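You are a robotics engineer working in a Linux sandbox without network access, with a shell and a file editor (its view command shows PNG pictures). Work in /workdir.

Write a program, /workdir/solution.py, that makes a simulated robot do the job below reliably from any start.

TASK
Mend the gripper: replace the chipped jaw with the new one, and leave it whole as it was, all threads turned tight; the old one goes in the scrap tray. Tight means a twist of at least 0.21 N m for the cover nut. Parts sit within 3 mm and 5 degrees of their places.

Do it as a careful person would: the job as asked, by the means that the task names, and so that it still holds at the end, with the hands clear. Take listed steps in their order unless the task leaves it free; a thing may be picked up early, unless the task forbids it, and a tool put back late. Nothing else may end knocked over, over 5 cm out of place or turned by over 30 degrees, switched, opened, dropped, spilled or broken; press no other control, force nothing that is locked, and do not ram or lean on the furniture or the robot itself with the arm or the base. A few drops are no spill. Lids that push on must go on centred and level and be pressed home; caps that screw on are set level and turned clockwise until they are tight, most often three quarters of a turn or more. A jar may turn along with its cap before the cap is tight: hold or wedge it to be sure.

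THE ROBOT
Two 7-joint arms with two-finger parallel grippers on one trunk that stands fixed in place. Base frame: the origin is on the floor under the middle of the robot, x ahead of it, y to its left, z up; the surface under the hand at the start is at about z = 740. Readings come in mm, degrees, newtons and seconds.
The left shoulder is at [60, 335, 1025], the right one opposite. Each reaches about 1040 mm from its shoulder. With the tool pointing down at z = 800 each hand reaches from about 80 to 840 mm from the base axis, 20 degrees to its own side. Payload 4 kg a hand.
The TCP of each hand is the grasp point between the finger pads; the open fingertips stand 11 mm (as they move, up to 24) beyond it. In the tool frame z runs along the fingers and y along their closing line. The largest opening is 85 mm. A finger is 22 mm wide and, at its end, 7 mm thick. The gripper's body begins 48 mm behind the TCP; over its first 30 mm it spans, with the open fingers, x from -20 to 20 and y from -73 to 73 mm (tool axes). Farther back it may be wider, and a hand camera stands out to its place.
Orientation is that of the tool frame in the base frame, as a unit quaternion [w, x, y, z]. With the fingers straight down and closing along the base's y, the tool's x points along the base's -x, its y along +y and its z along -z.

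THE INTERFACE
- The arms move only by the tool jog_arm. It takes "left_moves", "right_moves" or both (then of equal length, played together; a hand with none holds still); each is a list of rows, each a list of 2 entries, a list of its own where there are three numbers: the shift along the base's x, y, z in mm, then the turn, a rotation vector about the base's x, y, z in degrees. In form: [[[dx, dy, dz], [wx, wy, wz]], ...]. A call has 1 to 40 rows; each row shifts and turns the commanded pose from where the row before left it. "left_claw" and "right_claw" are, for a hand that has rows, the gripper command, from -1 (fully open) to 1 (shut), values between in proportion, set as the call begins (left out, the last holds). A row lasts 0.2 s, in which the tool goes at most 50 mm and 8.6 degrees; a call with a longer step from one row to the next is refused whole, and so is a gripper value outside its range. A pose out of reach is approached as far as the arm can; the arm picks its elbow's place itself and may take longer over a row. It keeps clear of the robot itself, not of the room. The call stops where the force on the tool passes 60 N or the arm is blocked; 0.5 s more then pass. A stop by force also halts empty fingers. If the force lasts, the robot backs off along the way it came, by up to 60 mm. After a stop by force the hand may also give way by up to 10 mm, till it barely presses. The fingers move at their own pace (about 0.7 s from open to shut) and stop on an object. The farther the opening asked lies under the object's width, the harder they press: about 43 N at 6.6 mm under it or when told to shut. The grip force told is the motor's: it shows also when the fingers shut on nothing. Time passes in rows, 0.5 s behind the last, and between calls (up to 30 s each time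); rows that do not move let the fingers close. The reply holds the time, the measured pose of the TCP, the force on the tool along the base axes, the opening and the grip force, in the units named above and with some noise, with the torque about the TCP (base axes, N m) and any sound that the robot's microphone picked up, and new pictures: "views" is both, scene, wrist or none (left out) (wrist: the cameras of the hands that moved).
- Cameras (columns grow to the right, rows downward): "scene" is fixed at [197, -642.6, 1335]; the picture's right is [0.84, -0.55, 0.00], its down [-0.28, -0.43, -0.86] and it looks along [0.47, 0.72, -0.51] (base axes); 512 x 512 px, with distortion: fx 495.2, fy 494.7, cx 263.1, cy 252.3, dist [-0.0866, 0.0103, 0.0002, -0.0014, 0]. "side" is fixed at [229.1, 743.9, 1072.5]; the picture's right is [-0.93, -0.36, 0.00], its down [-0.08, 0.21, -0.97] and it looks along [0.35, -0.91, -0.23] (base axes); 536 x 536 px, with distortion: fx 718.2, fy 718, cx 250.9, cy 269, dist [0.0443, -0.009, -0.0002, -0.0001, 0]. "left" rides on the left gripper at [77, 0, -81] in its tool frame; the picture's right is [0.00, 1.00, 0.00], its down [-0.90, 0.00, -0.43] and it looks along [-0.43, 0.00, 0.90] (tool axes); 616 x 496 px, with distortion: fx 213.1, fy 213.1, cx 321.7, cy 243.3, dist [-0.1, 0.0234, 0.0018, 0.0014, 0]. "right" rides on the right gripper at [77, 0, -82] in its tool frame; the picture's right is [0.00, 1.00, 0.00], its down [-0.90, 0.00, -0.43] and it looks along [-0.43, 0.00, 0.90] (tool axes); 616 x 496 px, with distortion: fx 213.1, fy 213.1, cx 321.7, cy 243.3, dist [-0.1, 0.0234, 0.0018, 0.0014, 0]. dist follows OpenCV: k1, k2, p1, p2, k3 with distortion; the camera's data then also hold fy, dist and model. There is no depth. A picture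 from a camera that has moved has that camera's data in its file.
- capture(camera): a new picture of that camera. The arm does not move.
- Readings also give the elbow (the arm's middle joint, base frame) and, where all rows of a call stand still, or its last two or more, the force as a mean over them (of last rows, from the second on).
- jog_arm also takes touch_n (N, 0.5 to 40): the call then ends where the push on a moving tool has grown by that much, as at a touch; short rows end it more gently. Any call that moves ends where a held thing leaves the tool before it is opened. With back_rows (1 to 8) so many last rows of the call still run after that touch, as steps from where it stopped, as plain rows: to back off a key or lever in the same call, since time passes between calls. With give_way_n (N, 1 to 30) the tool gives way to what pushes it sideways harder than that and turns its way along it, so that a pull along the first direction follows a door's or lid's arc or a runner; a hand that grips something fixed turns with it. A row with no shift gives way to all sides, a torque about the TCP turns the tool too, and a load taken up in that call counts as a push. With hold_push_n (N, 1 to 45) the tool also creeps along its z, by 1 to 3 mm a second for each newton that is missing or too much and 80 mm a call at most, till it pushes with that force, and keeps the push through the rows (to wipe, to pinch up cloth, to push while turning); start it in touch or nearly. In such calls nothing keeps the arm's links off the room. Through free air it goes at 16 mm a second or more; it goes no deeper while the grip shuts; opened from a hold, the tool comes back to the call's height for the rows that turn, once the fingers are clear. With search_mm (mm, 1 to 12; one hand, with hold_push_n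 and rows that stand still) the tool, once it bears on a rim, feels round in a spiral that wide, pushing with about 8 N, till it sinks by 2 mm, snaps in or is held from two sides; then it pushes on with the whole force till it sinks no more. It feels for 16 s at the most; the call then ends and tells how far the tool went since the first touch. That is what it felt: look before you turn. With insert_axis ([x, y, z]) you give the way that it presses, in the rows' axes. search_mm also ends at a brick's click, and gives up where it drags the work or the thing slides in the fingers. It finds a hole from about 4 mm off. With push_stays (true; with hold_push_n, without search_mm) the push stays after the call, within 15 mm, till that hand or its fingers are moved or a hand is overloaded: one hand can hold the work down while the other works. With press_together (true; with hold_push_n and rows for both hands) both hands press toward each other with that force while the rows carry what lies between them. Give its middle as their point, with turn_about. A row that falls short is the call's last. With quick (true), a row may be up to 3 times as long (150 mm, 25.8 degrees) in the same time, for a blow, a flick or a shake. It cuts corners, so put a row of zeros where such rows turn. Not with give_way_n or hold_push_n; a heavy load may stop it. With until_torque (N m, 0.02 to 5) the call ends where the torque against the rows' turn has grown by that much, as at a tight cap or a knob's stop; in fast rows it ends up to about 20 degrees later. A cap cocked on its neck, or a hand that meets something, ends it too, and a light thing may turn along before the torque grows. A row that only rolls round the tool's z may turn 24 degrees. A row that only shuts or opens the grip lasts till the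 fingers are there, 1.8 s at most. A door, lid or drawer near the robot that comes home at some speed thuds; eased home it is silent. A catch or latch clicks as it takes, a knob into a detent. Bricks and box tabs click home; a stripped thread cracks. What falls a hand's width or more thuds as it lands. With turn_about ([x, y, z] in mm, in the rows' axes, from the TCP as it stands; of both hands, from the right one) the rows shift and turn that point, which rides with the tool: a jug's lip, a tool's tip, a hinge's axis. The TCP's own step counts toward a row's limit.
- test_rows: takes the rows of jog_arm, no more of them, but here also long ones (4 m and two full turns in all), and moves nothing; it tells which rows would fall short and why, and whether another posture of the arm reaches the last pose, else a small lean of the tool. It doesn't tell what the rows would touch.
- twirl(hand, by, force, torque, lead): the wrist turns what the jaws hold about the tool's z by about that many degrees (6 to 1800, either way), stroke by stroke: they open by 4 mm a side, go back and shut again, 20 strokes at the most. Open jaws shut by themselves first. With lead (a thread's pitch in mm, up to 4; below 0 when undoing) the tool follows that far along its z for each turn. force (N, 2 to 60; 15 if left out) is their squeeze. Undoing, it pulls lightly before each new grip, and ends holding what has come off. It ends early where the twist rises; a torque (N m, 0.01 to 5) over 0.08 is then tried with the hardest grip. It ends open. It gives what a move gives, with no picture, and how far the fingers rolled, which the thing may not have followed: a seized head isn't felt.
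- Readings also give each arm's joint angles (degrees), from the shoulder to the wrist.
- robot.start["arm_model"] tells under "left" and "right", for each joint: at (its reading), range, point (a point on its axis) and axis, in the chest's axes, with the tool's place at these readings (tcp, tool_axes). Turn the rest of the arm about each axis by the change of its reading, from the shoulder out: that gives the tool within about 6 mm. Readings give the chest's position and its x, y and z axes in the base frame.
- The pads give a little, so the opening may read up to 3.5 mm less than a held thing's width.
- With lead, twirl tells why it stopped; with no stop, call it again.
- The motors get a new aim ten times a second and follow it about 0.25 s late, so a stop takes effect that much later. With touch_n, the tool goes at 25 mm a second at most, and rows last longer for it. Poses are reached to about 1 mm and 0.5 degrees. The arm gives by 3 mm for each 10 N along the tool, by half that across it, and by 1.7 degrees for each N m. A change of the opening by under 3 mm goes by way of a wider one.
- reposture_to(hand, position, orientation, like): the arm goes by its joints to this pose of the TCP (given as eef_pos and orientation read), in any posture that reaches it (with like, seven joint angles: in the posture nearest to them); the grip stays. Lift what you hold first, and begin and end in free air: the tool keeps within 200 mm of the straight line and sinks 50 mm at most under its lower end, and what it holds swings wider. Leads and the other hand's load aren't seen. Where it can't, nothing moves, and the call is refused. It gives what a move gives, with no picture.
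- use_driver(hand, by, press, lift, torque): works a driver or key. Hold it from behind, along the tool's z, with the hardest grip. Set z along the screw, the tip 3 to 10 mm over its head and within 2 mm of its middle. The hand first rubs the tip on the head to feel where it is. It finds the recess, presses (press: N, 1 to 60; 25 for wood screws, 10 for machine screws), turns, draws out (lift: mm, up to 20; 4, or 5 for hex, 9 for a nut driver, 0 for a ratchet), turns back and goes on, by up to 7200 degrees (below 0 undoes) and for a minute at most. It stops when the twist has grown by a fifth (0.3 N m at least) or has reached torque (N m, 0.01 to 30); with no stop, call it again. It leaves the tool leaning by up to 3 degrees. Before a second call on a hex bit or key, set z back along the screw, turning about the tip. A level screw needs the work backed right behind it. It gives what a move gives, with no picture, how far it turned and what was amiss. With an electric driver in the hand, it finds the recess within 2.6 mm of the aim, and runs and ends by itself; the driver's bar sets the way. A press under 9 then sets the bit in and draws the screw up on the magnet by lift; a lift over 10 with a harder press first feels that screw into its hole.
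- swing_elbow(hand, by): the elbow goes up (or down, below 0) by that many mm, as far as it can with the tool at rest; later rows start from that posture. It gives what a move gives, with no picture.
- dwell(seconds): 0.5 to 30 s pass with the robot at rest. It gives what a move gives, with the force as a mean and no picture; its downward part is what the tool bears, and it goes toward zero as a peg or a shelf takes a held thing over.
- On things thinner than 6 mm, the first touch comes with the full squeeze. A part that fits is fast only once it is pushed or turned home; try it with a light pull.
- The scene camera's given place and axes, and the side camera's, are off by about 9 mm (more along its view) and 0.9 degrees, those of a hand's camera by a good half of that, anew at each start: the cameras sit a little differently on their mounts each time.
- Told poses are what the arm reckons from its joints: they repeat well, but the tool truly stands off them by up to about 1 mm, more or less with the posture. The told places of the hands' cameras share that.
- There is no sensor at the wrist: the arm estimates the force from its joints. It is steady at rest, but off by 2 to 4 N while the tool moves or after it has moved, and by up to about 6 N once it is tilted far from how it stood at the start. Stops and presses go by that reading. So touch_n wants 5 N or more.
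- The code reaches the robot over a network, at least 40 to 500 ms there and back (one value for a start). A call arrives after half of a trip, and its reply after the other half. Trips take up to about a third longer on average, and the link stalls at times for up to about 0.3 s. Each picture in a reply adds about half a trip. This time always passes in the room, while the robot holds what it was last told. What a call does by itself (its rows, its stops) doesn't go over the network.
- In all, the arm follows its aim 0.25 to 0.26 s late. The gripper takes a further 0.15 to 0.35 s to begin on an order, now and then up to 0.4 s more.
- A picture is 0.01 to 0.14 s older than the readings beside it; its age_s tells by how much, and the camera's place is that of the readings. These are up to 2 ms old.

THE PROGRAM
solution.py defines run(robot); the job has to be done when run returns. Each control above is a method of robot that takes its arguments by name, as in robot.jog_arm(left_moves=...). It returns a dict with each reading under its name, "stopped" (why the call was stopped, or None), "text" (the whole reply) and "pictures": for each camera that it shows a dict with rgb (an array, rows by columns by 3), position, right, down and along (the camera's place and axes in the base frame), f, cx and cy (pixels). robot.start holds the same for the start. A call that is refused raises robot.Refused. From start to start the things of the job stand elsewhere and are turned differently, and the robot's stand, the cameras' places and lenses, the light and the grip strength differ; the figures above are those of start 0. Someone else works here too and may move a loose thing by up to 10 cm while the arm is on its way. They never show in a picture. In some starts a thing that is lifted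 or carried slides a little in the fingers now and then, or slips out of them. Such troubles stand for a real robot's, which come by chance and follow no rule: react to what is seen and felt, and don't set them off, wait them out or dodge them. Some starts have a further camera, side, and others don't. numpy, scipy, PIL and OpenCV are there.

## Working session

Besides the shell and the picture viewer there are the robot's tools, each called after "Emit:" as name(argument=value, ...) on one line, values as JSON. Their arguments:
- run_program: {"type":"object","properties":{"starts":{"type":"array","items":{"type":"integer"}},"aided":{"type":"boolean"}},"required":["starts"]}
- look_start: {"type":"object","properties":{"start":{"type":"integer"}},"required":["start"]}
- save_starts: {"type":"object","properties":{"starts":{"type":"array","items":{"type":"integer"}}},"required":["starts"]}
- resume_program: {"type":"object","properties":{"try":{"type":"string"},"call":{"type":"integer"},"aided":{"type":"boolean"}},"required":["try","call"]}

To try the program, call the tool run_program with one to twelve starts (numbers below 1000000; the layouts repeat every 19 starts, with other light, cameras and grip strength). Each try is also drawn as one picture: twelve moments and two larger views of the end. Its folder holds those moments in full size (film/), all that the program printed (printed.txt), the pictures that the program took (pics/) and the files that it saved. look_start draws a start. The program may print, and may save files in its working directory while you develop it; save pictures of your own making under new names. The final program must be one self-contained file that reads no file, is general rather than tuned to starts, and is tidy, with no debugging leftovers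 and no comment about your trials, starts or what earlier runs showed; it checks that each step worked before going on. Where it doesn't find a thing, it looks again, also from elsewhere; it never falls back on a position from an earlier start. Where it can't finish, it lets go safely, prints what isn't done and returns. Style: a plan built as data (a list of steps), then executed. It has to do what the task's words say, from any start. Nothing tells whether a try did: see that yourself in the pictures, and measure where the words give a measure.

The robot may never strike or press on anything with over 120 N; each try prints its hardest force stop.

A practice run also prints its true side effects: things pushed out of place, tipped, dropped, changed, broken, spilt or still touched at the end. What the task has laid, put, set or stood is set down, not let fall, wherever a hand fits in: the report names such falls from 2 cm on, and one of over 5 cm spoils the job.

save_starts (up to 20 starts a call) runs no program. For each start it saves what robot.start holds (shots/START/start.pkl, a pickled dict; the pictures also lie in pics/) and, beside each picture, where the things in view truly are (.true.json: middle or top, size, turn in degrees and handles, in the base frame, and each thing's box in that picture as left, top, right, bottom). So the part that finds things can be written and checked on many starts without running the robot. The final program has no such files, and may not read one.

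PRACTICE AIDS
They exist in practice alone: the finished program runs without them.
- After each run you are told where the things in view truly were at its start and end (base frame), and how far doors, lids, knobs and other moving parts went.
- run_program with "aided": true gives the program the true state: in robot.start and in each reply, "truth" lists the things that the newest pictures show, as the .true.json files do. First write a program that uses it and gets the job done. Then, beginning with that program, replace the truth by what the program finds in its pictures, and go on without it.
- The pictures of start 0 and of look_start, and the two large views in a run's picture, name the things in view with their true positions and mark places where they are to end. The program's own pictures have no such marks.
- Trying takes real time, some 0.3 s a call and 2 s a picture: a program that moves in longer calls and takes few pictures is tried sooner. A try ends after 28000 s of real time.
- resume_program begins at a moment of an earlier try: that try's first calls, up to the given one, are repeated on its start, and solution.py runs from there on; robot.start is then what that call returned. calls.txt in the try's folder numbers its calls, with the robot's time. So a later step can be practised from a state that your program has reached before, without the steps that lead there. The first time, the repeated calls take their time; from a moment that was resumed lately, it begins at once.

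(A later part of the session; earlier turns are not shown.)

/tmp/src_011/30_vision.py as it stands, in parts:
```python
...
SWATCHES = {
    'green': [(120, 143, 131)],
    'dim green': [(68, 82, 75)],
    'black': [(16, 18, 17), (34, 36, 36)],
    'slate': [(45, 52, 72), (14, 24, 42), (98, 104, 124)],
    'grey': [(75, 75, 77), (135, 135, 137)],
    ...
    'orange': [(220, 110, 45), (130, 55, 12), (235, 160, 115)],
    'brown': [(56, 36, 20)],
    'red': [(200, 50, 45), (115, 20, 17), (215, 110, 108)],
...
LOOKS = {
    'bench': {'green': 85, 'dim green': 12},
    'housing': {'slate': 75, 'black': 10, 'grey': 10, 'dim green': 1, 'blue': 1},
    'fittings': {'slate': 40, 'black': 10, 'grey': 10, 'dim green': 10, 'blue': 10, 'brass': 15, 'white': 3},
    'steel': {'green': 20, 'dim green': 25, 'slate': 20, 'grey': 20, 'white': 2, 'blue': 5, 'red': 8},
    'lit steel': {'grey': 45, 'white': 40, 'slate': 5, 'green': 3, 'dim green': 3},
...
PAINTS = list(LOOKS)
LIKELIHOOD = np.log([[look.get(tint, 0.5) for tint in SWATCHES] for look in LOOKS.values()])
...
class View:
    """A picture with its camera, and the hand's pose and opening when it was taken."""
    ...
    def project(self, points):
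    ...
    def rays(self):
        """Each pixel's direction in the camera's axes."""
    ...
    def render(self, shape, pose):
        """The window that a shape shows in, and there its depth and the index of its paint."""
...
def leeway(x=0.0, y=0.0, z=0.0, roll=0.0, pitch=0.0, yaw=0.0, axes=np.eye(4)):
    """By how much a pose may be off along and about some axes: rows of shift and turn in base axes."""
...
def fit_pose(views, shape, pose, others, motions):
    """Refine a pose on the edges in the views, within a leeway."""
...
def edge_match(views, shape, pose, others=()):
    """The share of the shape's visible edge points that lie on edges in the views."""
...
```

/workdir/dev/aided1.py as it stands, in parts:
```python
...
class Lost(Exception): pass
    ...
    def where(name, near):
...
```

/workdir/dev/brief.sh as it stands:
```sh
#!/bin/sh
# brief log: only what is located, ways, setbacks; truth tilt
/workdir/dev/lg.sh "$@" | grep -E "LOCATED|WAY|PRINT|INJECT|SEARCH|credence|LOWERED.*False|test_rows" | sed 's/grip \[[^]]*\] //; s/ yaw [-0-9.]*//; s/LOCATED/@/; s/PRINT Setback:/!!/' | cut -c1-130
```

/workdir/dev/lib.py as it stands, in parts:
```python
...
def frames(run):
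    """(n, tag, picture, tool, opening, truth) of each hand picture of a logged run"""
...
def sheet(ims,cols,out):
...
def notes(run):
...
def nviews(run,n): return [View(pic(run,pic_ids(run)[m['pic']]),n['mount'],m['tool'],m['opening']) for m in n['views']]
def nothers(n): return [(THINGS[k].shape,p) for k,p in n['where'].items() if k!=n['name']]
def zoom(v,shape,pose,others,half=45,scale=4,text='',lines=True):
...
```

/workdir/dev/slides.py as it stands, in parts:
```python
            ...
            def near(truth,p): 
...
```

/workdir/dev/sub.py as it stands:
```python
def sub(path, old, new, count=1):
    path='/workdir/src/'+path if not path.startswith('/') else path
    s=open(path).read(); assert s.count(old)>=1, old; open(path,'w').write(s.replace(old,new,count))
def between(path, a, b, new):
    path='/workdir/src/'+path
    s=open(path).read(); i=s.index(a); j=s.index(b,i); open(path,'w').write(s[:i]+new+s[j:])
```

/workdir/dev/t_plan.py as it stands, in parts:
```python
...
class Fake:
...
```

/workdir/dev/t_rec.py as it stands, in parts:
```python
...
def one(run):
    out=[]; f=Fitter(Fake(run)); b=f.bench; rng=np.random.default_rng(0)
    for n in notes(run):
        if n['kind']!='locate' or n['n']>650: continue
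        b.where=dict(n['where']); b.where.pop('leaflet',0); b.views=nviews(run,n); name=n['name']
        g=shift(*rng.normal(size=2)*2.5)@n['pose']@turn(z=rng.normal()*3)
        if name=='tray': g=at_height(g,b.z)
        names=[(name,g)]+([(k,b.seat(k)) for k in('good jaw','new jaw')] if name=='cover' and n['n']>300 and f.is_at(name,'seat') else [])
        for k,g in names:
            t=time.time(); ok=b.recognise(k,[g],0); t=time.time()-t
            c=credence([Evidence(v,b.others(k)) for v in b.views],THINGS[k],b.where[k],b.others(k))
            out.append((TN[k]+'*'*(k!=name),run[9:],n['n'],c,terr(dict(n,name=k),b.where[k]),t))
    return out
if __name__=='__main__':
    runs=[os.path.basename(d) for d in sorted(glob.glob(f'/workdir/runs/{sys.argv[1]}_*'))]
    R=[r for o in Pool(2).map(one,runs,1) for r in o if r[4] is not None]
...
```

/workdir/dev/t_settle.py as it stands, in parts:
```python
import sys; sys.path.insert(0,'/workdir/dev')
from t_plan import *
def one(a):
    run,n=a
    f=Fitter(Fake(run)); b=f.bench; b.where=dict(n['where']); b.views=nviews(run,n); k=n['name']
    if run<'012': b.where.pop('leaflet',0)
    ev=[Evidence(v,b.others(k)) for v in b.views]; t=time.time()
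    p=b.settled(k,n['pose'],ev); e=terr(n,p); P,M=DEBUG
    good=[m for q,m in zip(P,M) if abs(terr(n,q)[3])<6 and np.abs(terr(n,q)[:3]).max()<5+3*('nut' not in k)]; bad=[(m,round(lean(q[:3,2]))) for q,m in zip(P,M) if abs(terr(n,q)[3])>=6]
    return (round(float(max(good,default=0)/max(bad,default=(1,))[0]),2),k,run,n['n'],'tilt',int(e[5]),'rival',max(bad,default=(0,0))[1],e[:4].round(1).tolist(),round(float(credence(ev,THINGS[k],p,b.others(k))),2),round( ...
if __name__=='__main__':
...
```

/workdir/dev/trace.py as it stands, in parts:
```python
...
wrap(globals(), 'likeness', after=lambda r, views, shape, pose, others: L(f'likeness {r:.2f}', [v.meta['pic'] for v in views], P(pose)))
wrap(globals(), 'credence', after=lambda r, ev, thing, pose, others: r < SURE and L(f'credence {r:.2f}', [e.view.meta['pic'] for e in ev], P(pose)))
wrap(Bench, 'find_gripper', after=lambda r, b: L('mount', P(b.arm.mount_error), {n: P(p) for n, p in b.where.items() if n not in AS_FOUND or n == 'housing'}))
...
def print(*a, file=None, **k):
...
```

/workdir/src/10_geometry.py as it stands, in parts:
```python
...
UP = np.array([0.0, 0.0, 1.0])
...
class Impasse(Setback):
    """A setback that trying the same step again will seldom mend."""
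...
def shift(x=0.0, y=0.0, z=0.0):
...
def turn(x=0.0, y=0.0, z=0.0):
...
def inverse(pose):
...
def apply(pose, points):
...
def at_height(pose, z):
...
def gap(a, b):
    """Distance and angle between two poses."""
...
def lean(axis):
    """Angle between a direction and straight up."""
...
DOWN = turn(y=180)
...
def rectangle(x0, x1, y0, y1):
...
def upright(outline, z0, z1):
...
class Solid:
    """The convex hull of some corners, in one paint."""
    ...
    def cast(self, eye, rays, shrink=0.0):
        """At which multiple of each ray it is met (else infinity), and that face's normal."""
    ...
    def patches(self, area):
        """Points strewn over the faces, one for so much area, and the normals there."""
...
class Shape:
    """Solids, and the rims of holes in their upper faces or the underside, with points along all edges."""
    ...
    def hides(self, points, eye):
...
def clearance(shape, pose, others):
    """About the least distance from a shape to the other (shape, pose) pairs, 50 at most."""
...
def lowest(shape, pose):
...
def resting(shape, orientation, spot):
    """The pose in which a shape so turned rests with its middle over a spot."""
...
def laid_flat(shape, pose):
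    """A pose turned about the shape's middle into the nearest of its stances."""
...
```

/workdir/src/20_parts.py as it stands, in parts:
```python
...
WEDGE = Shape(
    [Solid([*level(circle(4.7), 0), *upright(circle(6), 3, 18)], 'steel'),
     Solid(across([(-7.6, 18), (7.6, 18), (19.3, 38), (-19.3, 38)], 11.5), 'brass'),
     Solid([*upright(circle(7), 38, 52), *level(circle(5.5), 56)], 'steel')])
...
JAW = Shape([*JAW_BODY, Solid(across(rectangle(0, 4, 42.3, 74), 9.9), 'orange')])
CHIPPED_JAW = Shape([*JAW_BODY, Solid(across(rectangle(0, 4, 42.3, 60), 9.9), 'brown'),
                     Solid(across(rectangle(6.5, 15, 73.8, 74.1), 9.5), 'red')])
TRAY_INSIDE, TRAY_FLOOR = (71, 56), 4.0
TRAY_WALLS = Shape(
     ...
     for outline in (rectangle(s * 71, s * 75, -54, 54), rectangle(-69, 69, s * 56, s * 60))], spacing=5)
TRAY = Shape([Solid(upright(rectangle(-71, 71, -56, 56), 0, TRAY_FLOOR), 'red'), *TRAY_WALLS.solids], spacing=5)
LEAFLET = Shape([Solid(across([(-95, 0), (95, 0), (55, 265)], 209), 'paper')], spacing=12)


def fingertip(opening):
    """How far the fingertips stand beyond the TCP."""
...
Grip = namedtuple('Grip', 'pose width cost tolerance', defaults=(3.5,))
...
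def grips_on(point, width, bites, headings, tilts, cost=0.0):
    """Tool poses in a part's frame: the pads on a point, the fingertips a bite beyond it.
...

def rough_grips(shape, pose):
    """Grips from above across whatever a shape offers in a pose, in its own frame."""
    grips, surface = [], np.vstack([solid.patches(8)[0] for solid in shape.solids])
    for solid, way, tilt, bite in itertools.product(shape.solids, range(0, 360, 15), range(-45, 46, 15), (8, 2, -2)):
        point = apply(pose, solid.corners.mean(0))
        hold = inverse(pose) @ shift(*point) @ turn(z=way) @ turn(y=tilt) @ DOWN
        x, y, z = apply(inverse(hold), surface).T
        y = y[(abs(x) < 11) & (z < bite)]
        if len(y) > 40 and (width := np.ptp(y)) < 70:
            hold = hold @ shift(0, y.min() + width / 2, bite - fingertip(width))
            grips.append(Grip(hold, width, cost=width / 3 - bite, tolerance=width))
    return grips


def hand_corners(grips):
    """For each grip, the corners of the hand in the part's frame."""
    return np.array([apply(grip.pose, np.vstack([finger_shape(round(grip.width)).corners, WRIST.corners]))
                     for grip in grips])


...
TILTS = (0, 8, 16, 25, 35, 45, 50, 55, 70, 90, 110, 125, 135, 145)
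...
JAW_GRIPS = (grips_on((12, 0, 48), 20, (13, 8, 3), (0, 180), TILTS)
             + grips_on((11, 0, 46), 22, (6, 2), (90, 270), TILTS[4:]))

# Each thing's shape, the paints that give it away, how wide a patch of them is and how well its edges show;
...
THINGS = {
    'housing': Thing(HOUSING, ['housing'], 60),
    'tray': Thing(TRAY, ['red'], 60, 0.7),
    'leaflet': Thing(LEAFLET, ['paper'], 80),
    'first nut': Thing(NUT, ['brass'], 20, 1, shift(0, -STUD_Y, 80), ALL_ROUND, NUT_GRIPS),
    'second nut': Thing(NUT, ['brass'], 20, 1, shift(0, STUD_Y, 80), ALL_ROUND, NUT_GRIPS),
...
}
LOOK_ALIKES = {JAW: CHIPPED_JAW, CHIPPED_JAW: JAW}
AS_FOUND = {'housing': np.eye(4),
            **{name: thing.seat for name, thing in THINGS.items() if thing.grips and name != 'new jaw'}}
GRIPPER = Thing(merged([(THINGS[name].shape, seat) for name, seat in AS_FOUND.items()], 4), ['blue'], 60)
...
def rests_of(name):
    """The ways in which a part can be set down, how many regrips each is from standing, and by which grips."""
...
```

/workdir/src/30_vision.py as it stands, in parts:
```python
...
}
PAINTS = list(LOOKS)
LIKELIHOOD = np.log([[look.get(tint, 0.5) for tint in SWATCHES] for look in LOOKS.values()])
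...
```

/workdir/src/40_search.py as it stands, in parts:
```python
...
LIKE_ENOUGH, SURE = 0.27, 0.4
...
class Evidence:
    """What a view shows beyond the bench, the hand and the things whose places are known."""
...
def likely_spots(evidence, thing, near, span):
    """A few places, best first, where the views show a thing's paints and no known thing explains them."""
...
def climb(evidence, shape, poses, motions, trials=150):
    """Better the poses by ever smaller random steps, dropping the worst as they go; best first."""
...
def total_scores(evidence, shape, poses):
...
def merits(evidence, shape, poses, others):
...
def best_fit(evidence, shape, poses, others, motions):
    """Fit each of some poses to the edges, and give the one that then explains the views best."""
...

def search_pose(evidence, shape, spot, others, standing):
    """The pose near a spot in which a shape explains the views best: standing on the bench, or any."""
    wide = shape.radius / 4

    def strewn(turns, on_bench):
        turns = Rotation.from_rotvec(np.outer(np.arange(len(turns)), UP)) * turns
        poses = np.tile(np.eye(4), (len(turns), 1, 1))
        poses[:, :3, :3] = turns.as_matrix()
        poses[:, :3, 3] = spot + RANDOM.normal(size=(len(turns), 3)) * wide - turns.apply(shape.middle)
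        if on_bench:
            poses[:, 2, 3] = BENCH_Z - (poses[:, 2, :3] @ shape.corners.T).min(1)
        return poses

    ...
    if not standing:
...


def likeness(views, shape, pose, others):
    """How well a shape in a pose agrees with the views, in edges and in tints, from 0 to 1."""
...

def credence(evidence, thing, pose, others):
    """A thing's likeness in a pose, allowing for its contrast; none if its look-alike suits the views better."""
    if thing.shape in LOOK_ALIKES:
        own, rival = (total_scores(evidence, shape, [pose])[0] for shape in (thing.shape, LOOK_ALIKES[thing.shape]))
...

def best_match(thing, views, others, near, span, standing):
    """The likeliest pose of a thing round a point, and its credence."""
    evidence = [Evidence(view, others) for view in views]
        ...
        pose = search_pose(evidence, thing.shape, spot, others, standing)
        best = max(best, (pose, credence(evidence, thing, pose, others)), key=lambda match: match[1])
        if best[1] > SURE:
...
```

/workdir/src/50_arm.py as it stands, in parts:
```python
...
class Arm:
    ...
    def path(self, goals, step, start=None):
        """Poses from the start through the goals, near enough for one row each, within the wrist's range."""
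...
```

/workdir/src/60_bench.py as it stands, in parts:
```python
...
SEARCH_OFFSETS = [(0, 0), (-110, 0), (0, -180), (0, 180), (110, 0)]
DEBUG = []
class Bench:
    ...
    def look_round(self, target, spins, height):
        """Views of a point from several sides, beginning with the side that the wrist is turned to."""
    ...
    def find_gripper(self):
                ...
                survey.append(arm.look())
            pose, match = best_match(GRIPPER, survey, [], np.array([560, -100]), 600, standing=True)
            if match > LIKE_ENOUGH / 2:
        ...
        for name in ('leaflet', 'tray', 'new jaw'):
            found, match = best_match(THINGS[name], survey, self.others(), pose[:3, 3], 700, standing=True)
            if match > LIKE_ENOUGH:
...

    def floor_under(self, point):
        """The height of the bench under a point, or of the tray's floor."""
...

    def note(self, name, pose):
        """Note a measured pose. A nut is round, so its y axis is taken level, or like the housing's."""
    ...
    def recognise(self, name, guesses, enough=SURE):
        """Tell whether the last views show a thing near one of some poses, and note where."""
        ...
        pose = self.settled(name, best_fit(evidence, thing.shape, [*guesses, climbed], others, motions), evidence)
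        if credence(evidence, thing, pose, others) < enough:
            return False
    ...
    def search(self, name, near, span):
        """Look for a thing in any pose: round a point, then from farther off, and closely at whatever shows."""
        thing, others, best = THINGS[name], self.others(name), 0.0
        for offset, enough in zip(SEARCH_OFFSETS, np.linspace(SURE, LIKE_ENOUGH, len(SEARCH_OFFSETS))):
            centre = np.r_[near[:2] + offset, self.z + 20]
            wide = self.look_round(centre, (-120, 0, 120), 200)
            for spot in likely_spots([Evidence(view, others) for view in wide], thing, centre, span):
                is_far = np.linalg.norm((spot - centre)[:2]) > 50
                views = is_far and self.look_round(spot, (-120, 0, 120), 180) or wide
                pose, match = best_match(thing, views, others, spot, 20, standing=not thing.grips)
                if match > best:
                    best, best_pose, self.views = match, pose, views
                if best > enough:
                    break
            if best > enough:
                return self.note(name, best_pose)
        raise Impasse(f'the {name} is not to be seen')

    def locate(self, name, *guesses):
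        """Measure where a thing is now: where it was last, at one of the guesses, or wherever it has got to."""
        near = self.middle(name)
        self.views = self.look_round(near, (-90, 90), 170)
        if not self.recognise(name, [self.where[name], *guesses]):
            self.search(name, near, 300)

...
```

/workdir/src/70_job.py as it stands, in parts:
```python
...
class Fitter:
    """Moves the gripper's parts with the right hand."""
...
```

```bash
cd /workdir && cat > /tmp/e8.py <<'E'
import sys; sys.path.insert(0,'/workdir/dev')
from sub import *
between('60_bench.py',"    def floor_under(","    def note(",'''    def floor_under(self, point, others):
        """The spot under a point on the bench, or on the thing that is there."""
        depths = [solid.cast(apply(inverse(pose), point), -pose[2, :3])[0] for shape, pose in others
                  for solid in shape.solids]
        return point - UP * min(point[2] - self.z, *depths)

    def settled(self, name, pose, evidence):
        """Of the poses near a roughly measured one that a thing can stay in, the one that suits the views best."""
        thing, others, views = THINGS[name], self.others(name), [e.view for e in evidence]
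        shape, sliding = thing.shape, leeway(2, 2, yaw=4)
        if not thing.grips:
            return fit_pose(views, shape, at_height(pose, self.z), others, sliding)
        seat, flat, choices = self.seat(name), laid_flat(shape, pose), []
        seated = lean(flat[:3, 2]) < 1 and (abs(flat - seat)[:3, 3] < (8, 8, 2.2)).all()
        if clearance(shape, pose, others) < 5:
            choices.append((fit_pose(views, shape, at_height(flat, seat[2, 3]) if seated else flat, others, sliding), 0.9))
            if math.radians(gap(pose, flat)[1]) * shape.radius > 2:
                choices.append((pose, 0.8))
        spot = self.floor_under(apply(pose, shape.middle) + 5 * UP, others)
        if not choices or (not seated and lowest(shape, pose) < spot[2] + 20):
            for rest in rests_of(name):
                turned = [resting(shape, turn(z=angle) @ rest.orientation, spot) for angle in range(0, 360, 10)]
                turned = climb(evidence, shape, turned, 3 * sliding, 100)[:2]
                choices.append((best_fit(evidence, shape, turned, others, sliding), 1))
        poses, weights = zip(*choices)
        DEBUG[:] = poses, merits(evidence, shape, poses, others) * weights
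        return poses[np.argmax(merits(evidence, shape, poses, others) * weights)]

''')
between('20_parts.py',"TRAY_INSIDE, TRAY_FLOOR","LEAFLET =",'''TRAY = Shape(
    [Solid(upright(rectangle(-71, 71, -56, 56), 0, 4), 'red'),
     *(Solid(upright(rectangle(s * 71, s * 75, -54, 54), 0, 35), 'red') for s in (-1, 1)),
     *(Solid(upright(rectangle(-69, 69, s * 56, s * 60), 0, 35), 'red') for s in (-1, 1))], spacing=5)
''')
between('60_bench.py',"        thing, others, best = THINGS[name]","    def locate(",'''        thing, others, best = THINGS[name], self.others(name), 0.0

        def evidence_round(point, height):
            return [Evidence(view, others) for view in self.look_round(point, (-120, 0, 120), height)]

        for offset, enough in zip(SEARCH_OFFSETS, np.linspace(SURE, LIKE_ENOUGH, len(SEARCH_OFFSETS))):
            centre = np.r_[near[:2] + offset, self.z + 20]
            wide = evidence_round(centre, 200)
            for spot in likely_spots(wide, thing, centre, span):
                close = np.linalg.norm((spot - centre)[:2]) > 50 and evidence_round(spot, 180) or wide
                spot, *_ = *likely_spots(close, thing, spot, 25), spot
                pose = self.settled(name, search_pose(close, thing.shape, spot, others, standing=not thing.grips), close)
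                match = credence(close, thing, pose, others)
                if match > best:
                    best, best_pose, self.views = match, pose, [e.view for e in close]
                if best > enough:
                    break
            if best > enough:
                return self.note(name, best_pose)
        raise Impasse(f'the {name} is not to be seen')

''')
sub('40_search.py','''def best_match(thing, views, others, near, span, standing):
    """The likeliest pose of a thing round a point, and its credence."""''','''def find_standing(thing, views, others, near, span):
    """The likeliest pose of a thing that stands on the bench round a point, and its credence."""''')
sub('40_search.py','spot, others, standing)\n        best = max','spot, others, standing=True)\n        best = max')
sub('60_bench.py','best_match(GRIPPER, survey, [], np.array([560, -100]), 600, standing=True)','find_standing(GRIPPER, survey, [], np.array([560, -100]), 600)')
sub('60_bench.py','best_match(THINGS[name], survey, self.others(), pose[:3, 3], 700, standing=True)','find_standing(THINGS[name], survey, self.others(), pose[:3, 3], 700)')
E
python /tmp/e8.py; python dev/t_settle.py 011 012 | head -6; dev/brief.sh 012_start5 195 420; echo; dev/brief.sh 012_start1 290 440
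```

```text
74 mean t 1.585135135135135 cred [0.45 0.54 0.65]
1.41 second nut 012_start7 664 tilt 90 rival 59 [0.6, 0.2, 1.0, 0.0] 0.63 2.0
1.42 second nut 012_start7 206 tilt 90 rival 59 [0.6, 0.0, 1.0, 0.0] 0.58 1.9
1.5 first nut 012_start1 129 tilt 90 rival 59 [0.5, 0.1, 0.8, 0.0] 0.62 2.0
1.51 second nut 011_start15 344 tilt 0 rival 59 [0.6, 0.2, -0.4, 0.0] 0.68 2.0
1.51 second nut 011_start9 362 tilt 0 rival 59 [0.9, 0.9, 0.8, 0.0] 0.59 2.0
[204] @ cover [ 489.7 -319.8 739.6] h-90.5 l0.0 ERR [-0.3 0.2 -0.4] tilt 0
[208] credence 0.27 [31, 32] [ 689.5 -200.3 773.1] h-90.8 l0.3
[208] SEARCH wedge [ 689.5 -200.2 801.6]
[214] credence 0.31 [33, 34, 35] [ 689.6 -200.2 772.9] h90.6 l0.3
[220] credence 0.20 [36, 37, 38] [ 789.7 -338.3 742. ] h-118.3 l70.9
[226] @ wedge [836. -97.4 760.3] h86.8 l90.0 
[226] !! the hand finds no way to take the wedge.
[231] credence 0.35 [42, 43] [836.4 -93.3 759.1] h75.9 l90.4
[231] SEARCH wedge [864. -99. 760.3]
[237] credence 0.21 [44, 45, 46] [ 903.9 -150.5 854. ] h-28.0 l120.5
[243] @ wedge [ 689.3 -200.1 773.6] h89.6 l0.0 ERR [-0.7 -0.1 -0.4] tilt 0
[244] WAY wedge bench h-30.0 l180.0 14 goal [589.5 -20.2 739.6] h89.6 l0.0 [(0, 47), (0, 29)]
[262] @ wedge [589.7 -19.2 739.6] h89.9 l0.0 ERR [-0.3 -0.2 -0.4] tilt 0
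[266] @ tray [709.9 100.3 739.6] h89.6 l0.0 ERR [-0.1 0.3 0.1] tilt 0
[270] @ chipped jaw [ 689.5 -235.1 791.6] h-90.6 l0.0 ERR [-0.5 -0.2 -0.3] tilt 0
[271] WAY chipped jaw tray h180.0 l164.0 20 goal [710. 100.3 743.6] h-150.6 l0.0 [(16, 82), (16, -5)]
[278] INJECT drop chipped jaw 7 13
[282] !! the chipped jaw slipped out of the fingers.
[287] @ tray [709.9 100.5 739.6] h89.7 l0.0 ERR [-0.1 0.5 0.1] tilt 0
[291] credence 0.11 [63, 64] [ 682.9 -248.3 786.7] h-93.1 l6.3
[291] SEARCH chipped jaw [699.5 -68.1 937.5]
[303] @ chipped jaw [602.5 105. 769.8] h-18.5 l99.8 ERR [-0.1 -0.4 -0.6] tilt 99
[304] WAY chipped jaw tray h0.0 l90.0 20 goal [725.1 100.7 773.8] h41.5 l99.8 [(10, -61), (10, 9)]
[322] @ tray [710.3 100.3 739.6] h89.8 l0.0 ERR [0.3 0.3 0.1] tilt 0
[326] credence 0.00 [76, 77] [727.4 101.5 773.4] h40.1 l98.9
[326] SEARCH chipped jaw [699. 77.5 767.7]
[332] @ chipped jaw [727.3 101.3 773.7] h40.0 l99.8 ERR [-0.7 -0.1 -0.7] tilt 99
[336] @ good jaw [ 689.5 -165.1 791.6] h89.8 l0.0 ERR [-0.5 -0. -0.4] tilt 0
[340] @ new jaw [584.5 -98.5 739.6] h6.9 l0.0 ERR [-0.4 0.5 -0.4] tilt 0
[341] WAY new jaw seat h-0.0 l180.0 20 goal [ 689.3 -234.6 791.6] h-90.4 l0.0 [(0, -17), (0, -98)]
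[359] @ new jaw [ 689.2 -235.1 791.6] h-90.3 l0.0 ERR [-0.8 -0.2 -0.4] tilt 0
[363] @ wedge [589.6 -19.3 739.6] h89.9 l0.0 ERR [-0.4 -0.3 -0.4] tilt 0
[364] WAY wedge seat h-30.0 l180.0 14 goal [ 689.6 -199.9 773.6] h89.8 l0.0 [(0, 29), (0, 48)]
[382] @ wedge [ 689.1 -199.9 773.6] h89.5 l0.0 ERR [-0.9 0.1 -0.4] tilt 0
[386] @ cover [ 489.5 -319.9 739.6] h-90.5 l0.0 ERR [-0.5 0.1 -0.4] tilt 0
[387] WAY cover seat h157.5 l180.0 26 goal [ 689.3 -200.1 811.6] h-90.3 l0.0 [(0, 65), (0, 55)]
[394] INJECT drop cover 2 9
[398] !! the cover slipped out of the fingers.
[403] credence 0.02 [101, 102] [ 510.4 -298.7 741.8] h-109.1 l3.5
[403] SEARCH cover [ 589.6 -259.7 908.1]
[409] @ cover [ 548.1 -263. 750.4] h-85.4 l8.5 ERR [-0.8 0.3 -0.7] tilt 8
[410] WAY cover bench h67.5 l180.0 26 goal [ 569.3 -420.1 739.6] h-85.4 l0.0 [(9, -26), (0, -8)]

[298] @ wedge [490.8 39.9 739.8] h-89.8 l0.0 ERR [ 0.8 -0.1 -0.2] tilt 0
[302] @ tray [610.5 200.3 739.8] h89.8 l0.0 ERR [0.5 0.3 0.3] tilt 0
[306] @ chipped jaw [ 590.4 -135.1 791.8] h-89.8 l0.0 ERR [ 0.4 -0.2 -0.1] tilt 0
[307] WAY chipped jaw tray h180.0 l172.0 20 goal [598.5 176.4 743.8] h-119.8 l0.0 [(8, 71), (8, 17)]
[314] INJECT drop chipped jaw 9 12
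[318] !! the chipped jaw slipped out of the fingers.
[323] @ tray [625.1 192.7 739.8] h96.0 l0.0 ERR [0.1 0.7 0.3] tilt 0
[327] credence 0.11 [68, 69] [ 595.6 -141.3 781.8] h-92.1 l2.1
[327] SEARCH chipped jaw [594.2 20.7 937.7]
[339] @ chipped jaw [646.7 124.9 755.2] h7.0 l91.9 ERR [ 0.3 0.7 -1. ] tilt 92
[343] @ good jaw [590.5 -65.1 791.8] h90.1 l0.0 ERR [ 0.5 0. -0.2] tilt 0
[347] @ new jaw [ 472. -188.3 739.8] h83.0 l0.0 ERR [ 1. -0.2 -0.2] tilt 0
[348] WAY new jaw seat h-0.0 l180.0 20 goal [ 590.3 -134.3 791.8] h-90.3 l0.0 [(0, 62), (0, -110)]
[355] INJECT drop new jaw 19 23
[359] !! the new jaw slipped out of the fingers.
[364] credence 0.12 [82, 83] [ 590.7 -124.7 793.2] h-95.6 l8.4
[364] SEARCH new jaw [ 531.3 -161.7 893. ]
[376] @ new jaw [ 577.9 -124.9 813.4] h-91.5 l71.2 ERR [ 0.9 -0.1 0.3] tilt 71
[377] WAY new jaw bench h90.0 l125.0 22 goal [ 630.4 -299.9 739.8] h-1.5 l0.0 [(16, -21), (55, 87)]
[395] @ new jaw [ 630.7 -300.1 739.8] h-1.9 l0.0 ERR [ 0.8 -0.1 -0.2] tilt 0
[396] WAY new jaw seat h-0.0 l180.0 20 goal [ 590.3 -134.3 791.8] h-90.3 l0.0 [(0, -5), (0, -110)]
[414] @ new jaw [ 590.8 -133.9 791.8] h-90.2 l0.0 ERR [ 0.8 0. -0.2] tilt 0
[418] @ wedge [490.8 39.7 739.8] h-89.9 l0.0 ERR [ 0.8 -0.3 -0.2] tilt 0
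[419] WAY wedge seat h150.0 l180.0 14 goal [590.6 -99.9 773.8] h-90.2 l0.0 [(0, 19), (0, 36)]
[437] @ wedge [590.6 -99.8 773.8] h-90.3 l0.0 ERR [ 0.6 0.2 -0.2] tilt 0
```

```bash
cd /workdir && cat > /tmp/t.py <<'E'
import sys; sys.path.insert(0,'/workdir/dev')
from holds import *
run='012_start5'; N=notes(run); n=[n for n in N if n['n']==243][0]
F=list(itertools.islice(frames(run),80))
ims=[]
pal=np.array([c[0] for c in SWATCHES.values()],np.float32)
for i,shape,pose in ((31,WEDGE,n['pose']),(32,WEDGE,n['pose']),(42,WEDGE,shift(836.4,-93.3,759.1)@turn(z=-14)@turn(y=90)@turn(z=90)),(76,CHIPPED_JAW,[n for n in N if n['n']==332][0]['pose']),(77,CHIPPED_JAW,[n for n in N if n['n']==332][0]['pose'])):
    _,_,p,T,w,t=F[i-1]; v=View(p,n['mount'],T,w)
    a=zoom(v,shape,pose,[],half=36,scale=4,lines=False); t=v.tints; v.rgb=pal[t]; ims.append((a,zoom(v,shape,pose,nothers(n),half=36,scale=4)))
sheet([a for a,b in ims]+[b for a,b in ims],5,'a.png')
E
python /tmp/t.py
```

```text
(no output)
```

View /workdir/my/a.png

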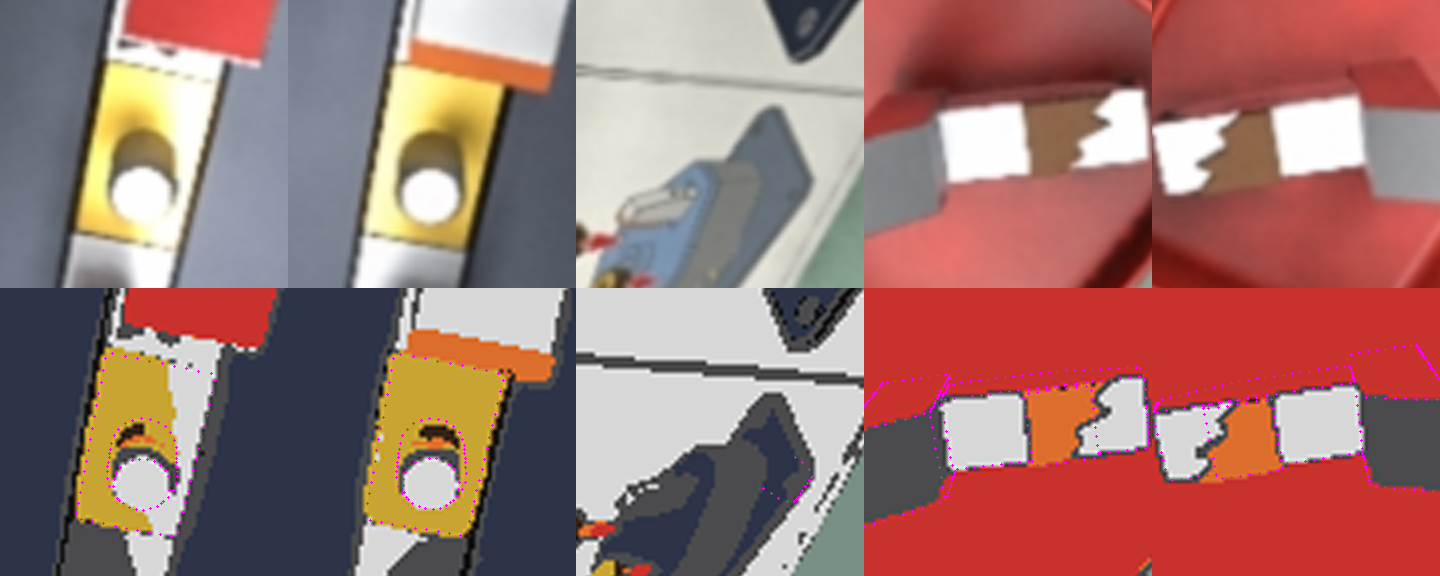

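```bash
cd /workdir && cat > /tmp/e9.py <<'E'
import sys; sys.path.insert(0,'/workdir/dev')
from sub import *
sub('30_vision.py',"'brown': [(56, 36, 20)],","'brown': [(56, 36, 20), (125, 88, 52)],")
between('40_search.py','''    """A thing's likeness in a pose, allowing''',"    if thing.shape in LOOK",'''    """A thing's likeness in a pose, allowing for its contrast; none within the leaflet or for its look-alike."""
    if clearance(thing.shape, pose, [other for other in others if other[0] is LEAFLET]) < -12:
        return 0.0
''')
E
python /tmp/e9.py; cat > /tmp/t.py <<'E'
import sys; sys.path.insert(0,'/workdir/dev')
from t_plan import *
run='012_start5'; N=notes(run); n=[n for n in N if n['n']==243][0]
F=list(itertools.islice(frames(run),80))
V=lambda i:View(F[i-1][2],n['mount'],*F[i-1][3:5])
f=Fitter(Fake(run)); b=f.bench; b.where=dict(n['where']); b.views=[V(31),V(32)]
print(b.recognise('wedge',[b.seat('wedge')]),likeness(b.views,WEDGE,b.where['wedge'],b.others('wedge')))
p=[n for n in N if n['n']==332][0]['pose']; v=V(76); c=v.project(apply(p,(0,0,49))).astype(int); print(v.rgb[c[1],c[0]],np.median(v.rgb[v.tints==0],0))
R=collections.defaultdict(list)
for d in sorted(glob.glob('/workdir/runs/01[12]_*')):
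    run=os.path.basename(d)
    for n in notes(run):
        if n['kind']=='locate' and 'jaw' in n['name'] and n['n']<700:
            s=THINGS[n['name']].shape; ev=[Evidence(v,nothers(n)) for v in nviews(run,n)]
            a,b=(total_scores(ev,x,[n['pose']])[0] for x in (s,LOOK_ALIKES[s]))
            R[n['name']].append((round(float(b/a),2),run[2:3]+run[9:],n['n'],round(lean(n['pose'][:3,2]))))
for k,v in R.items(): print(k,len(v),sorted(v)[::-1][:10],'median',np.median([x[0] for x in v]))
E
python /tmp/t.py; dev/brief.sh 012_start7 320 500
```

```text
True 0.6247705653460018
[140.26 101.02  74.09] [145.66 174.57 155.68]
chipped jaw 33 [(1.17, '16', 391, 0), (1.1, '16', 420, 0), (1.04, '25', 332, 100), (1.03, '25', 645, 100), (1.02, '21', 339, 92), (1.01, '116', 297, 101), (1.0, '116', 332, 93), (0.99, '27', 341, 92), (0.98, '27', 364, 92), (0.98, '25', 303, 100)] median 0.69
new jaw 34 [(0.98, '25', 340, 0), (0.94, '19', 276, 0), (0.94, '113', 276, 0), (0.93, '114', 282, 0), (0.92, '27', 417, 92), (0.92, '21', 395, 0), (0.92, '111', 294, 0), (0.91, '13', 276, 0), (0.89, '12', 307, 0), (0.89, '115', 270, 0)] median 0.845
good jaw 13 [(0.82, '111', 317, 0), (0.81, '110', 299, 0), (0.8, '114', 305, 0), (0.78, '27', 368, 0), (0.78, '21', 343, 0), (0.78, '19', 299, 0), (0.77, '12', 330, 0), (0.77, '115', 293, 0), (0.77, '113', 299, 0), (0.76, '25', 336, 0)] median 0.77
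[320] !! the chipped jaw slipped out of the fingers.
[325] @ tray [609.4 100.8 740.1] h-90.2 l0.0 ERR [-0.6 0.8 0.6] tilt 0
[329] credence 0.11 [68, 69] [ 601.6 -241.6 782.9] h-90.8 l8.9
[329] SEARCH chipped jaw [593.9 -66.4 937.6]
[341] @ chipped jaw [453.8 20. 752.4] h56.8 l91.9 ERR [0.9 0.4 0.2] tilt 92
[342] WAY chipped jaw tray h90.0 l90.0 22 goal [642.5 117.4 756.4] h116.8 l91.9 [(2, -80), (2, -13)]
[360] @ tray [609. 100.9 740.1] h-90.0 l0.0 ERR [-1. 0.9 0.6] tilt 0
[364] @ chipped jaw [646.3 118.8 756.5] h116.2 l91.9 ERR [-0. 0.5 0.2] tilt 92
[368] @ good jaw [ 590.6 -164.2 792.1] h90.0 l0.0 ERR [0.6 0.9 0.1] tilt 0
[372] @ new jaw [ 379.1 -313.5 740.1] h106.9 l0.0 ERR [0.1 0.6 0.1] tilt 0
[373] WAY new jaw seat h180.0 l180.0 20 goal [ 590.5 -234. 792.1] h-90.2 l0.0 [(0, -79), (0, 80)]
[380] INJECT drop new jaw 15 22
[384] !! the new jaw slipped out of the fingers.
[389] credence 0.00 [89, 90] [ 588.2 -235.7 791.3] h-89.3 l2.0
[389] SEARCH new jaw [ 484. -273.4 883. ]
[401] @ new jaw [ 489.3 -145.4 771.3] h1.7 l100.3 ERR [0.5 0.2 0.7] tilt 99
[402] WAY new jaw bench h68.7 l94.7 14 rough goal [393.3 -71.6 770.3] h-118.3 l99.8 [(15, 74), (44, 23)]
[406] !! the fingers did not get hold of the new jaw.
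[411] credence 0.11 [98, 99] [ 492. -147.1 777. ] h-12.1 l106.7
[411] SEARCH new jaw [ 481.5 -109.8 764.7]
[417] @ new jaw [ 481. -153. 752.4] h12.7 l91.9 ERR [0. 1.1 0.2] tilt 92
[418] WAY new jaw bench h-90.0 l145.0 22 goal [490.5 -39.5 740.1] h-17.3 l0.0 [(57, -107), (35, -140)]
[436] @ new jaw [491.2 -38.6 740.1] h-17.5 l0.0 ERR [0.3 0.4 0.1] tilt 0
[437] WAY new jaw seat h-0.0 l180.0 20 goal [ 590.5 -234. 792.1] h-90.2 l0.0 [(0, -51), (0, -100)]
[456] @ new jaw [ 590.8 -233.1 792.1] h-89.6 l0.0 ERR [0.8 0.8 0.1] tilt 0
[460] @ wedge [ 631.4 -359.2 740.1] h-80.0 l0.0 ERR [0.4 0.8 0.1] tilt 0
[461] WAY wedge seat h150.0 l180.0 14 goal [ 591. -199.1 774.1] h-90.2 l0.0 [(0, 72), (0, 45)]
[468] INJECT drop wedge 4 7
[472] !! the wedge slipped out of the fingers.
[477] credence 0.32 [117, 118] [ 585.4 -200.6 765.2] h-84.0 l6.4
[477] SEARCH wedge [ 611.3 -278.9 924.7]
[489] @ wedge [ 733.9 -382.9 744.5] h-109.8 l69.1 ERR [ 0.7 -0.3 -0.5] tilt 70
[490] WAY wedge bench h-0.0 l130.0 23 goal [ 631. -359.1 740.1] h-109.8 l0.0 [(19, -108), (50, -106)]
```

```bash
cd /workdir && cat > /tmp/e10.py <<'E'
import sys; sys.path.insert(0,'/workdir/dev')
from sub import *
between('40_search.py',"def likeness(","def find_standing",'''def pixels_showing(views, shape, pose, others):
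    """For each pixel that a shape covers: the index of its paint, that of the tint, and whether it shows there."""
    columns = []
    for view in views:
        box, depth, paint = view.render(shape, pose)
        covered = np.isfinite(depth)
        points = apply(view.pose, view.rays[box][covered] * depth[covered, None])
        hidden = [other.hides(apply(inverse(where), points), apply(inverse(where), view.eye))
                  for other, where in [*others, *view.hand]]
        columns.append((paint[covered], view.tints[box][covered], ~np.any(hidden, 0)))
    return map(np.concatenate, zip(*columns))


def likeness(views, shape, pose, others):
    """How well a shape in a pose agrees with the views, in edges and in tints, from 0 to 1."""
    paints, tints, shows = pixels_showing(views, shape, pose, others)
    suits = (LIKELIHOOD[paints, tints] > math.log(4.5)) & shows
    return edge_match(views, shape, pose, others) * (suits.sum() / (shows.sum() + 20)) ** 2


def credence(views, thing, pose, others):
    """A thing's likeness in a pose, allowing for its contrast; less where it is mostly hidden.

    The jaws are told apart by whether the pad is orange.
    """
    if thing.shape in (JAW, CHIPPED_JAW):
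        paints, tints, shows = pixels_showing(views, JAW, pose, others)
        orange = tints[shows & (paints == PAINTS.index('orange'))] == TINTS.index('orange')
        if len(orange) > 60 and (orange.mean() > 0.3) != (thing.shape is JAW):
            return 0.0
    *_, shows = pixels_showing(views, thing.shape, pose, others)
    return likeness(views, thing.shape, pose, others) / thing.contrast * min(2 * shows.sum() / (len(shows) + 1), 1)


''')
sub('40_search.py','credence(evidence, thing, pose, others)), key','credence(views, thing, pose, others)), key')
sub('30_vision.py','PAINTS = list(LOOKS)','PAINTS, TINTS = list(LOOKS), list(SWATCHES)')
sub('60_bench.py','if credence(evidence, thing','if credence(self.views, thing')
sub('60_bench.py','''                match = credence(close, thing, pose, others)
''','''                views = [e.view for e in close]
                match = credence(views, thing, pose, others)
''')
sub('60_bench.py','match, pose, [e.view for e in close]','match, pose, views')
sub('20_parts.py','LOOK_ALIKES = {JAW: CHIPPED_JAW, CHIPPED_JAW: JAW}\n','')
sub('20_parts.py','''(90, 270), TILTS[4:]))''','''(90, 270), TILTS[4:])
             + grips_on((5, 0, 11), 23.4, (10, 4), (0, 180), TILTS[6:]))''')
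between('20_parts.py',"def rough_grips","def hand_corners",'''def rough_grips(shape, pose):
    """Grips from above across whatever a shape offers in a pose, in its own frame; the squarer the better."""
    surface, normals = map(np.vstack, zip(*[solid.patches(8) for solid in shape.solids]))
    grips = []
    for solid, way, tilt, bite in itertools.product(shape.solids, range(0, 360, 15), range(-45, 46, 15), (8, 2, -2)):
        point = apply(pose, solid.corners.mean(0))
        hold = inverse(pose) @ shift(*point) @ turn(z=way) @ turn(y=tilt) @ DOWN
        x, y, z = apply(inverse(hold), surface).T
        between_pads = (abs(x) < 11) & (z < bite)
        y, facing = y[between_pads], normals[between_pads] @ hold[:3, 1]
        if len(y) > 40 and (width := np.ptp(y)) < 70:
            askew = 2 - facing[y > y.max() - 1.5].max() + facing[y < y.min() + 1.5].min()
            hold = hold @ shift(0, y.min() + width / 2, bite - fingertip(width))
            grips.append(Grip(hold, width, cost=40 * askew + width / 6 - bite / 2, tolerance=width))
    return grips


''')
sub('/workdir/dev/trace.py',"[e.view.meta['pic'] for e in ev]","[v.meta['pic'] for v in ev]")
sub('/workdir/dev/t_settle.py',"credence(ev,","credence(b.views,")
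sub('/workdir/dev/t_rec.py',"credence([Evidence(v,b.others(k)) for v in b.views],","credence(b.views,")
E
python /tmp/e10.py; cat > dev/t_pad.py <<'E'
import sys; sys.path.insert(0,'/workdir/dev')
from t_plan import *
R=collections.defaultdict(list); S=collections.defaultdict(list)
for d in sorted(glob.glob(f'/workdir/runs/{sys.argv[1]}_*')):
    run=os.path.basename(d)
    for n in notes(run):
        if n['kind']=='locate' and n['n']<700 and 'nut' not in n['name'] and n['name']!='tray':
            V=nviews(run,n); *_,s=pixels_showing(V,THINGS[n['name']].shape,n['pose'],nothers(n)); S[n['name']].append(s.mean())
            if 'jaw' in n['name']:
                p,t,s=pixels_showing(V,JAW,n['pose'],nothers(n)); o=t[s&(p==PAINTS.index('orange'))]==TINTS.index('orange')
                R[n['name']].append((round(float(o.mean()),2),len(o),run[2:3]+'/'+run[9:],n['n'],round(lean(n['pose'][:3,2]))))
for k,v in R.items(): print(k,len(v),sorted(v,reverse='chip' in k)[:8],'median',np.median([x[0] for x in v]))
print({k:np.min(v).round(2) for k,v in S.items()})
E
python dev/t_pad.py '01[12]'
```

```text
chipped jaw 33 [(0.88, 422, '1/6', 391, 0), (0.87, 464, '1/6', 420, 0), (0.39, 1355, '2/5', 332, 100), (0.38, 1350, '2/5', 645, 100), (0.27, 1517, '2/5', 303, 100), (0.19, 382, '2/7', 364, 92), (0.13, 341, '1/16', 332, 93), (0.12, 434, '2/1', 339, 92)] median 0.03
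new jaw 34 [(0.52, 370, '2/5', 340, 0), (0.6, 831, '1/9', 295, 0), (0.66, 420, '1/9', 276, 0), (0.76, 286, '1/13', 276, 0), (0.77, 349, '2/7', 417, 92), (0.77, 391, '1/14', 282, 0), (0.79, 432, '1/11', 294, 0), (0.81, 430, '1/15', 270, 0)] median 0.855
good jaw 13 [(0.81, 837, '1/9', 299, 0), (0.83, 869, '1/10', 299, 0), (0.85, 684, '1/14', 305, 0), (0.85, 825, '1/0', 298, 0), (0.85, 844, '1/3', 299, 0), (0.85, 933, '1/16', 378, 0), (0.86, 790, '2/1', 343, 0), (0.86, 955, '1/2', 330, 0)] median 0.86
{'cover': np.float64(0.84), 'wedge': np.float64(0.14), 'chipped jaw': np.float64(0.79), 'new jaw': np.float64(0.82), 'good jaw': np.float64(0.82)}
```

```bash
cd /workdir && wc -l src/*.py && ls runs dev
```

```text
  251 src/10_geometry.py
  152 src/20_parts.py
  217 src/30_vision.py
  216 src/40_search.py
  134 src/50_arm.py
  223 src/60_bench.py
  426 src/70_job.py
 1619 total
dev:
aided1.py
base.py
brief.sh
build.sh
calib.pkl
calls.py
colours.pkl
common.py
faults.py
fitshape.py
fitwedge.py
holds.py
holdset.pkl
holdset.py
joint.py
lg.sh
lib.py
mont.py
nutturn.py
rec.py
slides.py
sub.py
t1.py
t2.py
t3.py
t4.py
t5.py
t6.py
t7.py
t_graph.py
t_hold.py
t_hold2.py
t_pad.py
t_plan.py
t_rec.py
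t_settle.py
t_survey.py
tight.py
trace.py

runs:
002_start13
003_start13
004_start13
005_start13
006_start13
007_start13
008_start0
008_start1
008_start12
008_start17
008_start3
008_start5
008_start7
008_start8
009_start13
010_start1
011_start0
011_start10
011_start11
011_start13
011_start14
011_start15
011_start16
011_start2
011_start3
011_start4
011_start6
011_start9
012_start1
012_start5
012_start7
```

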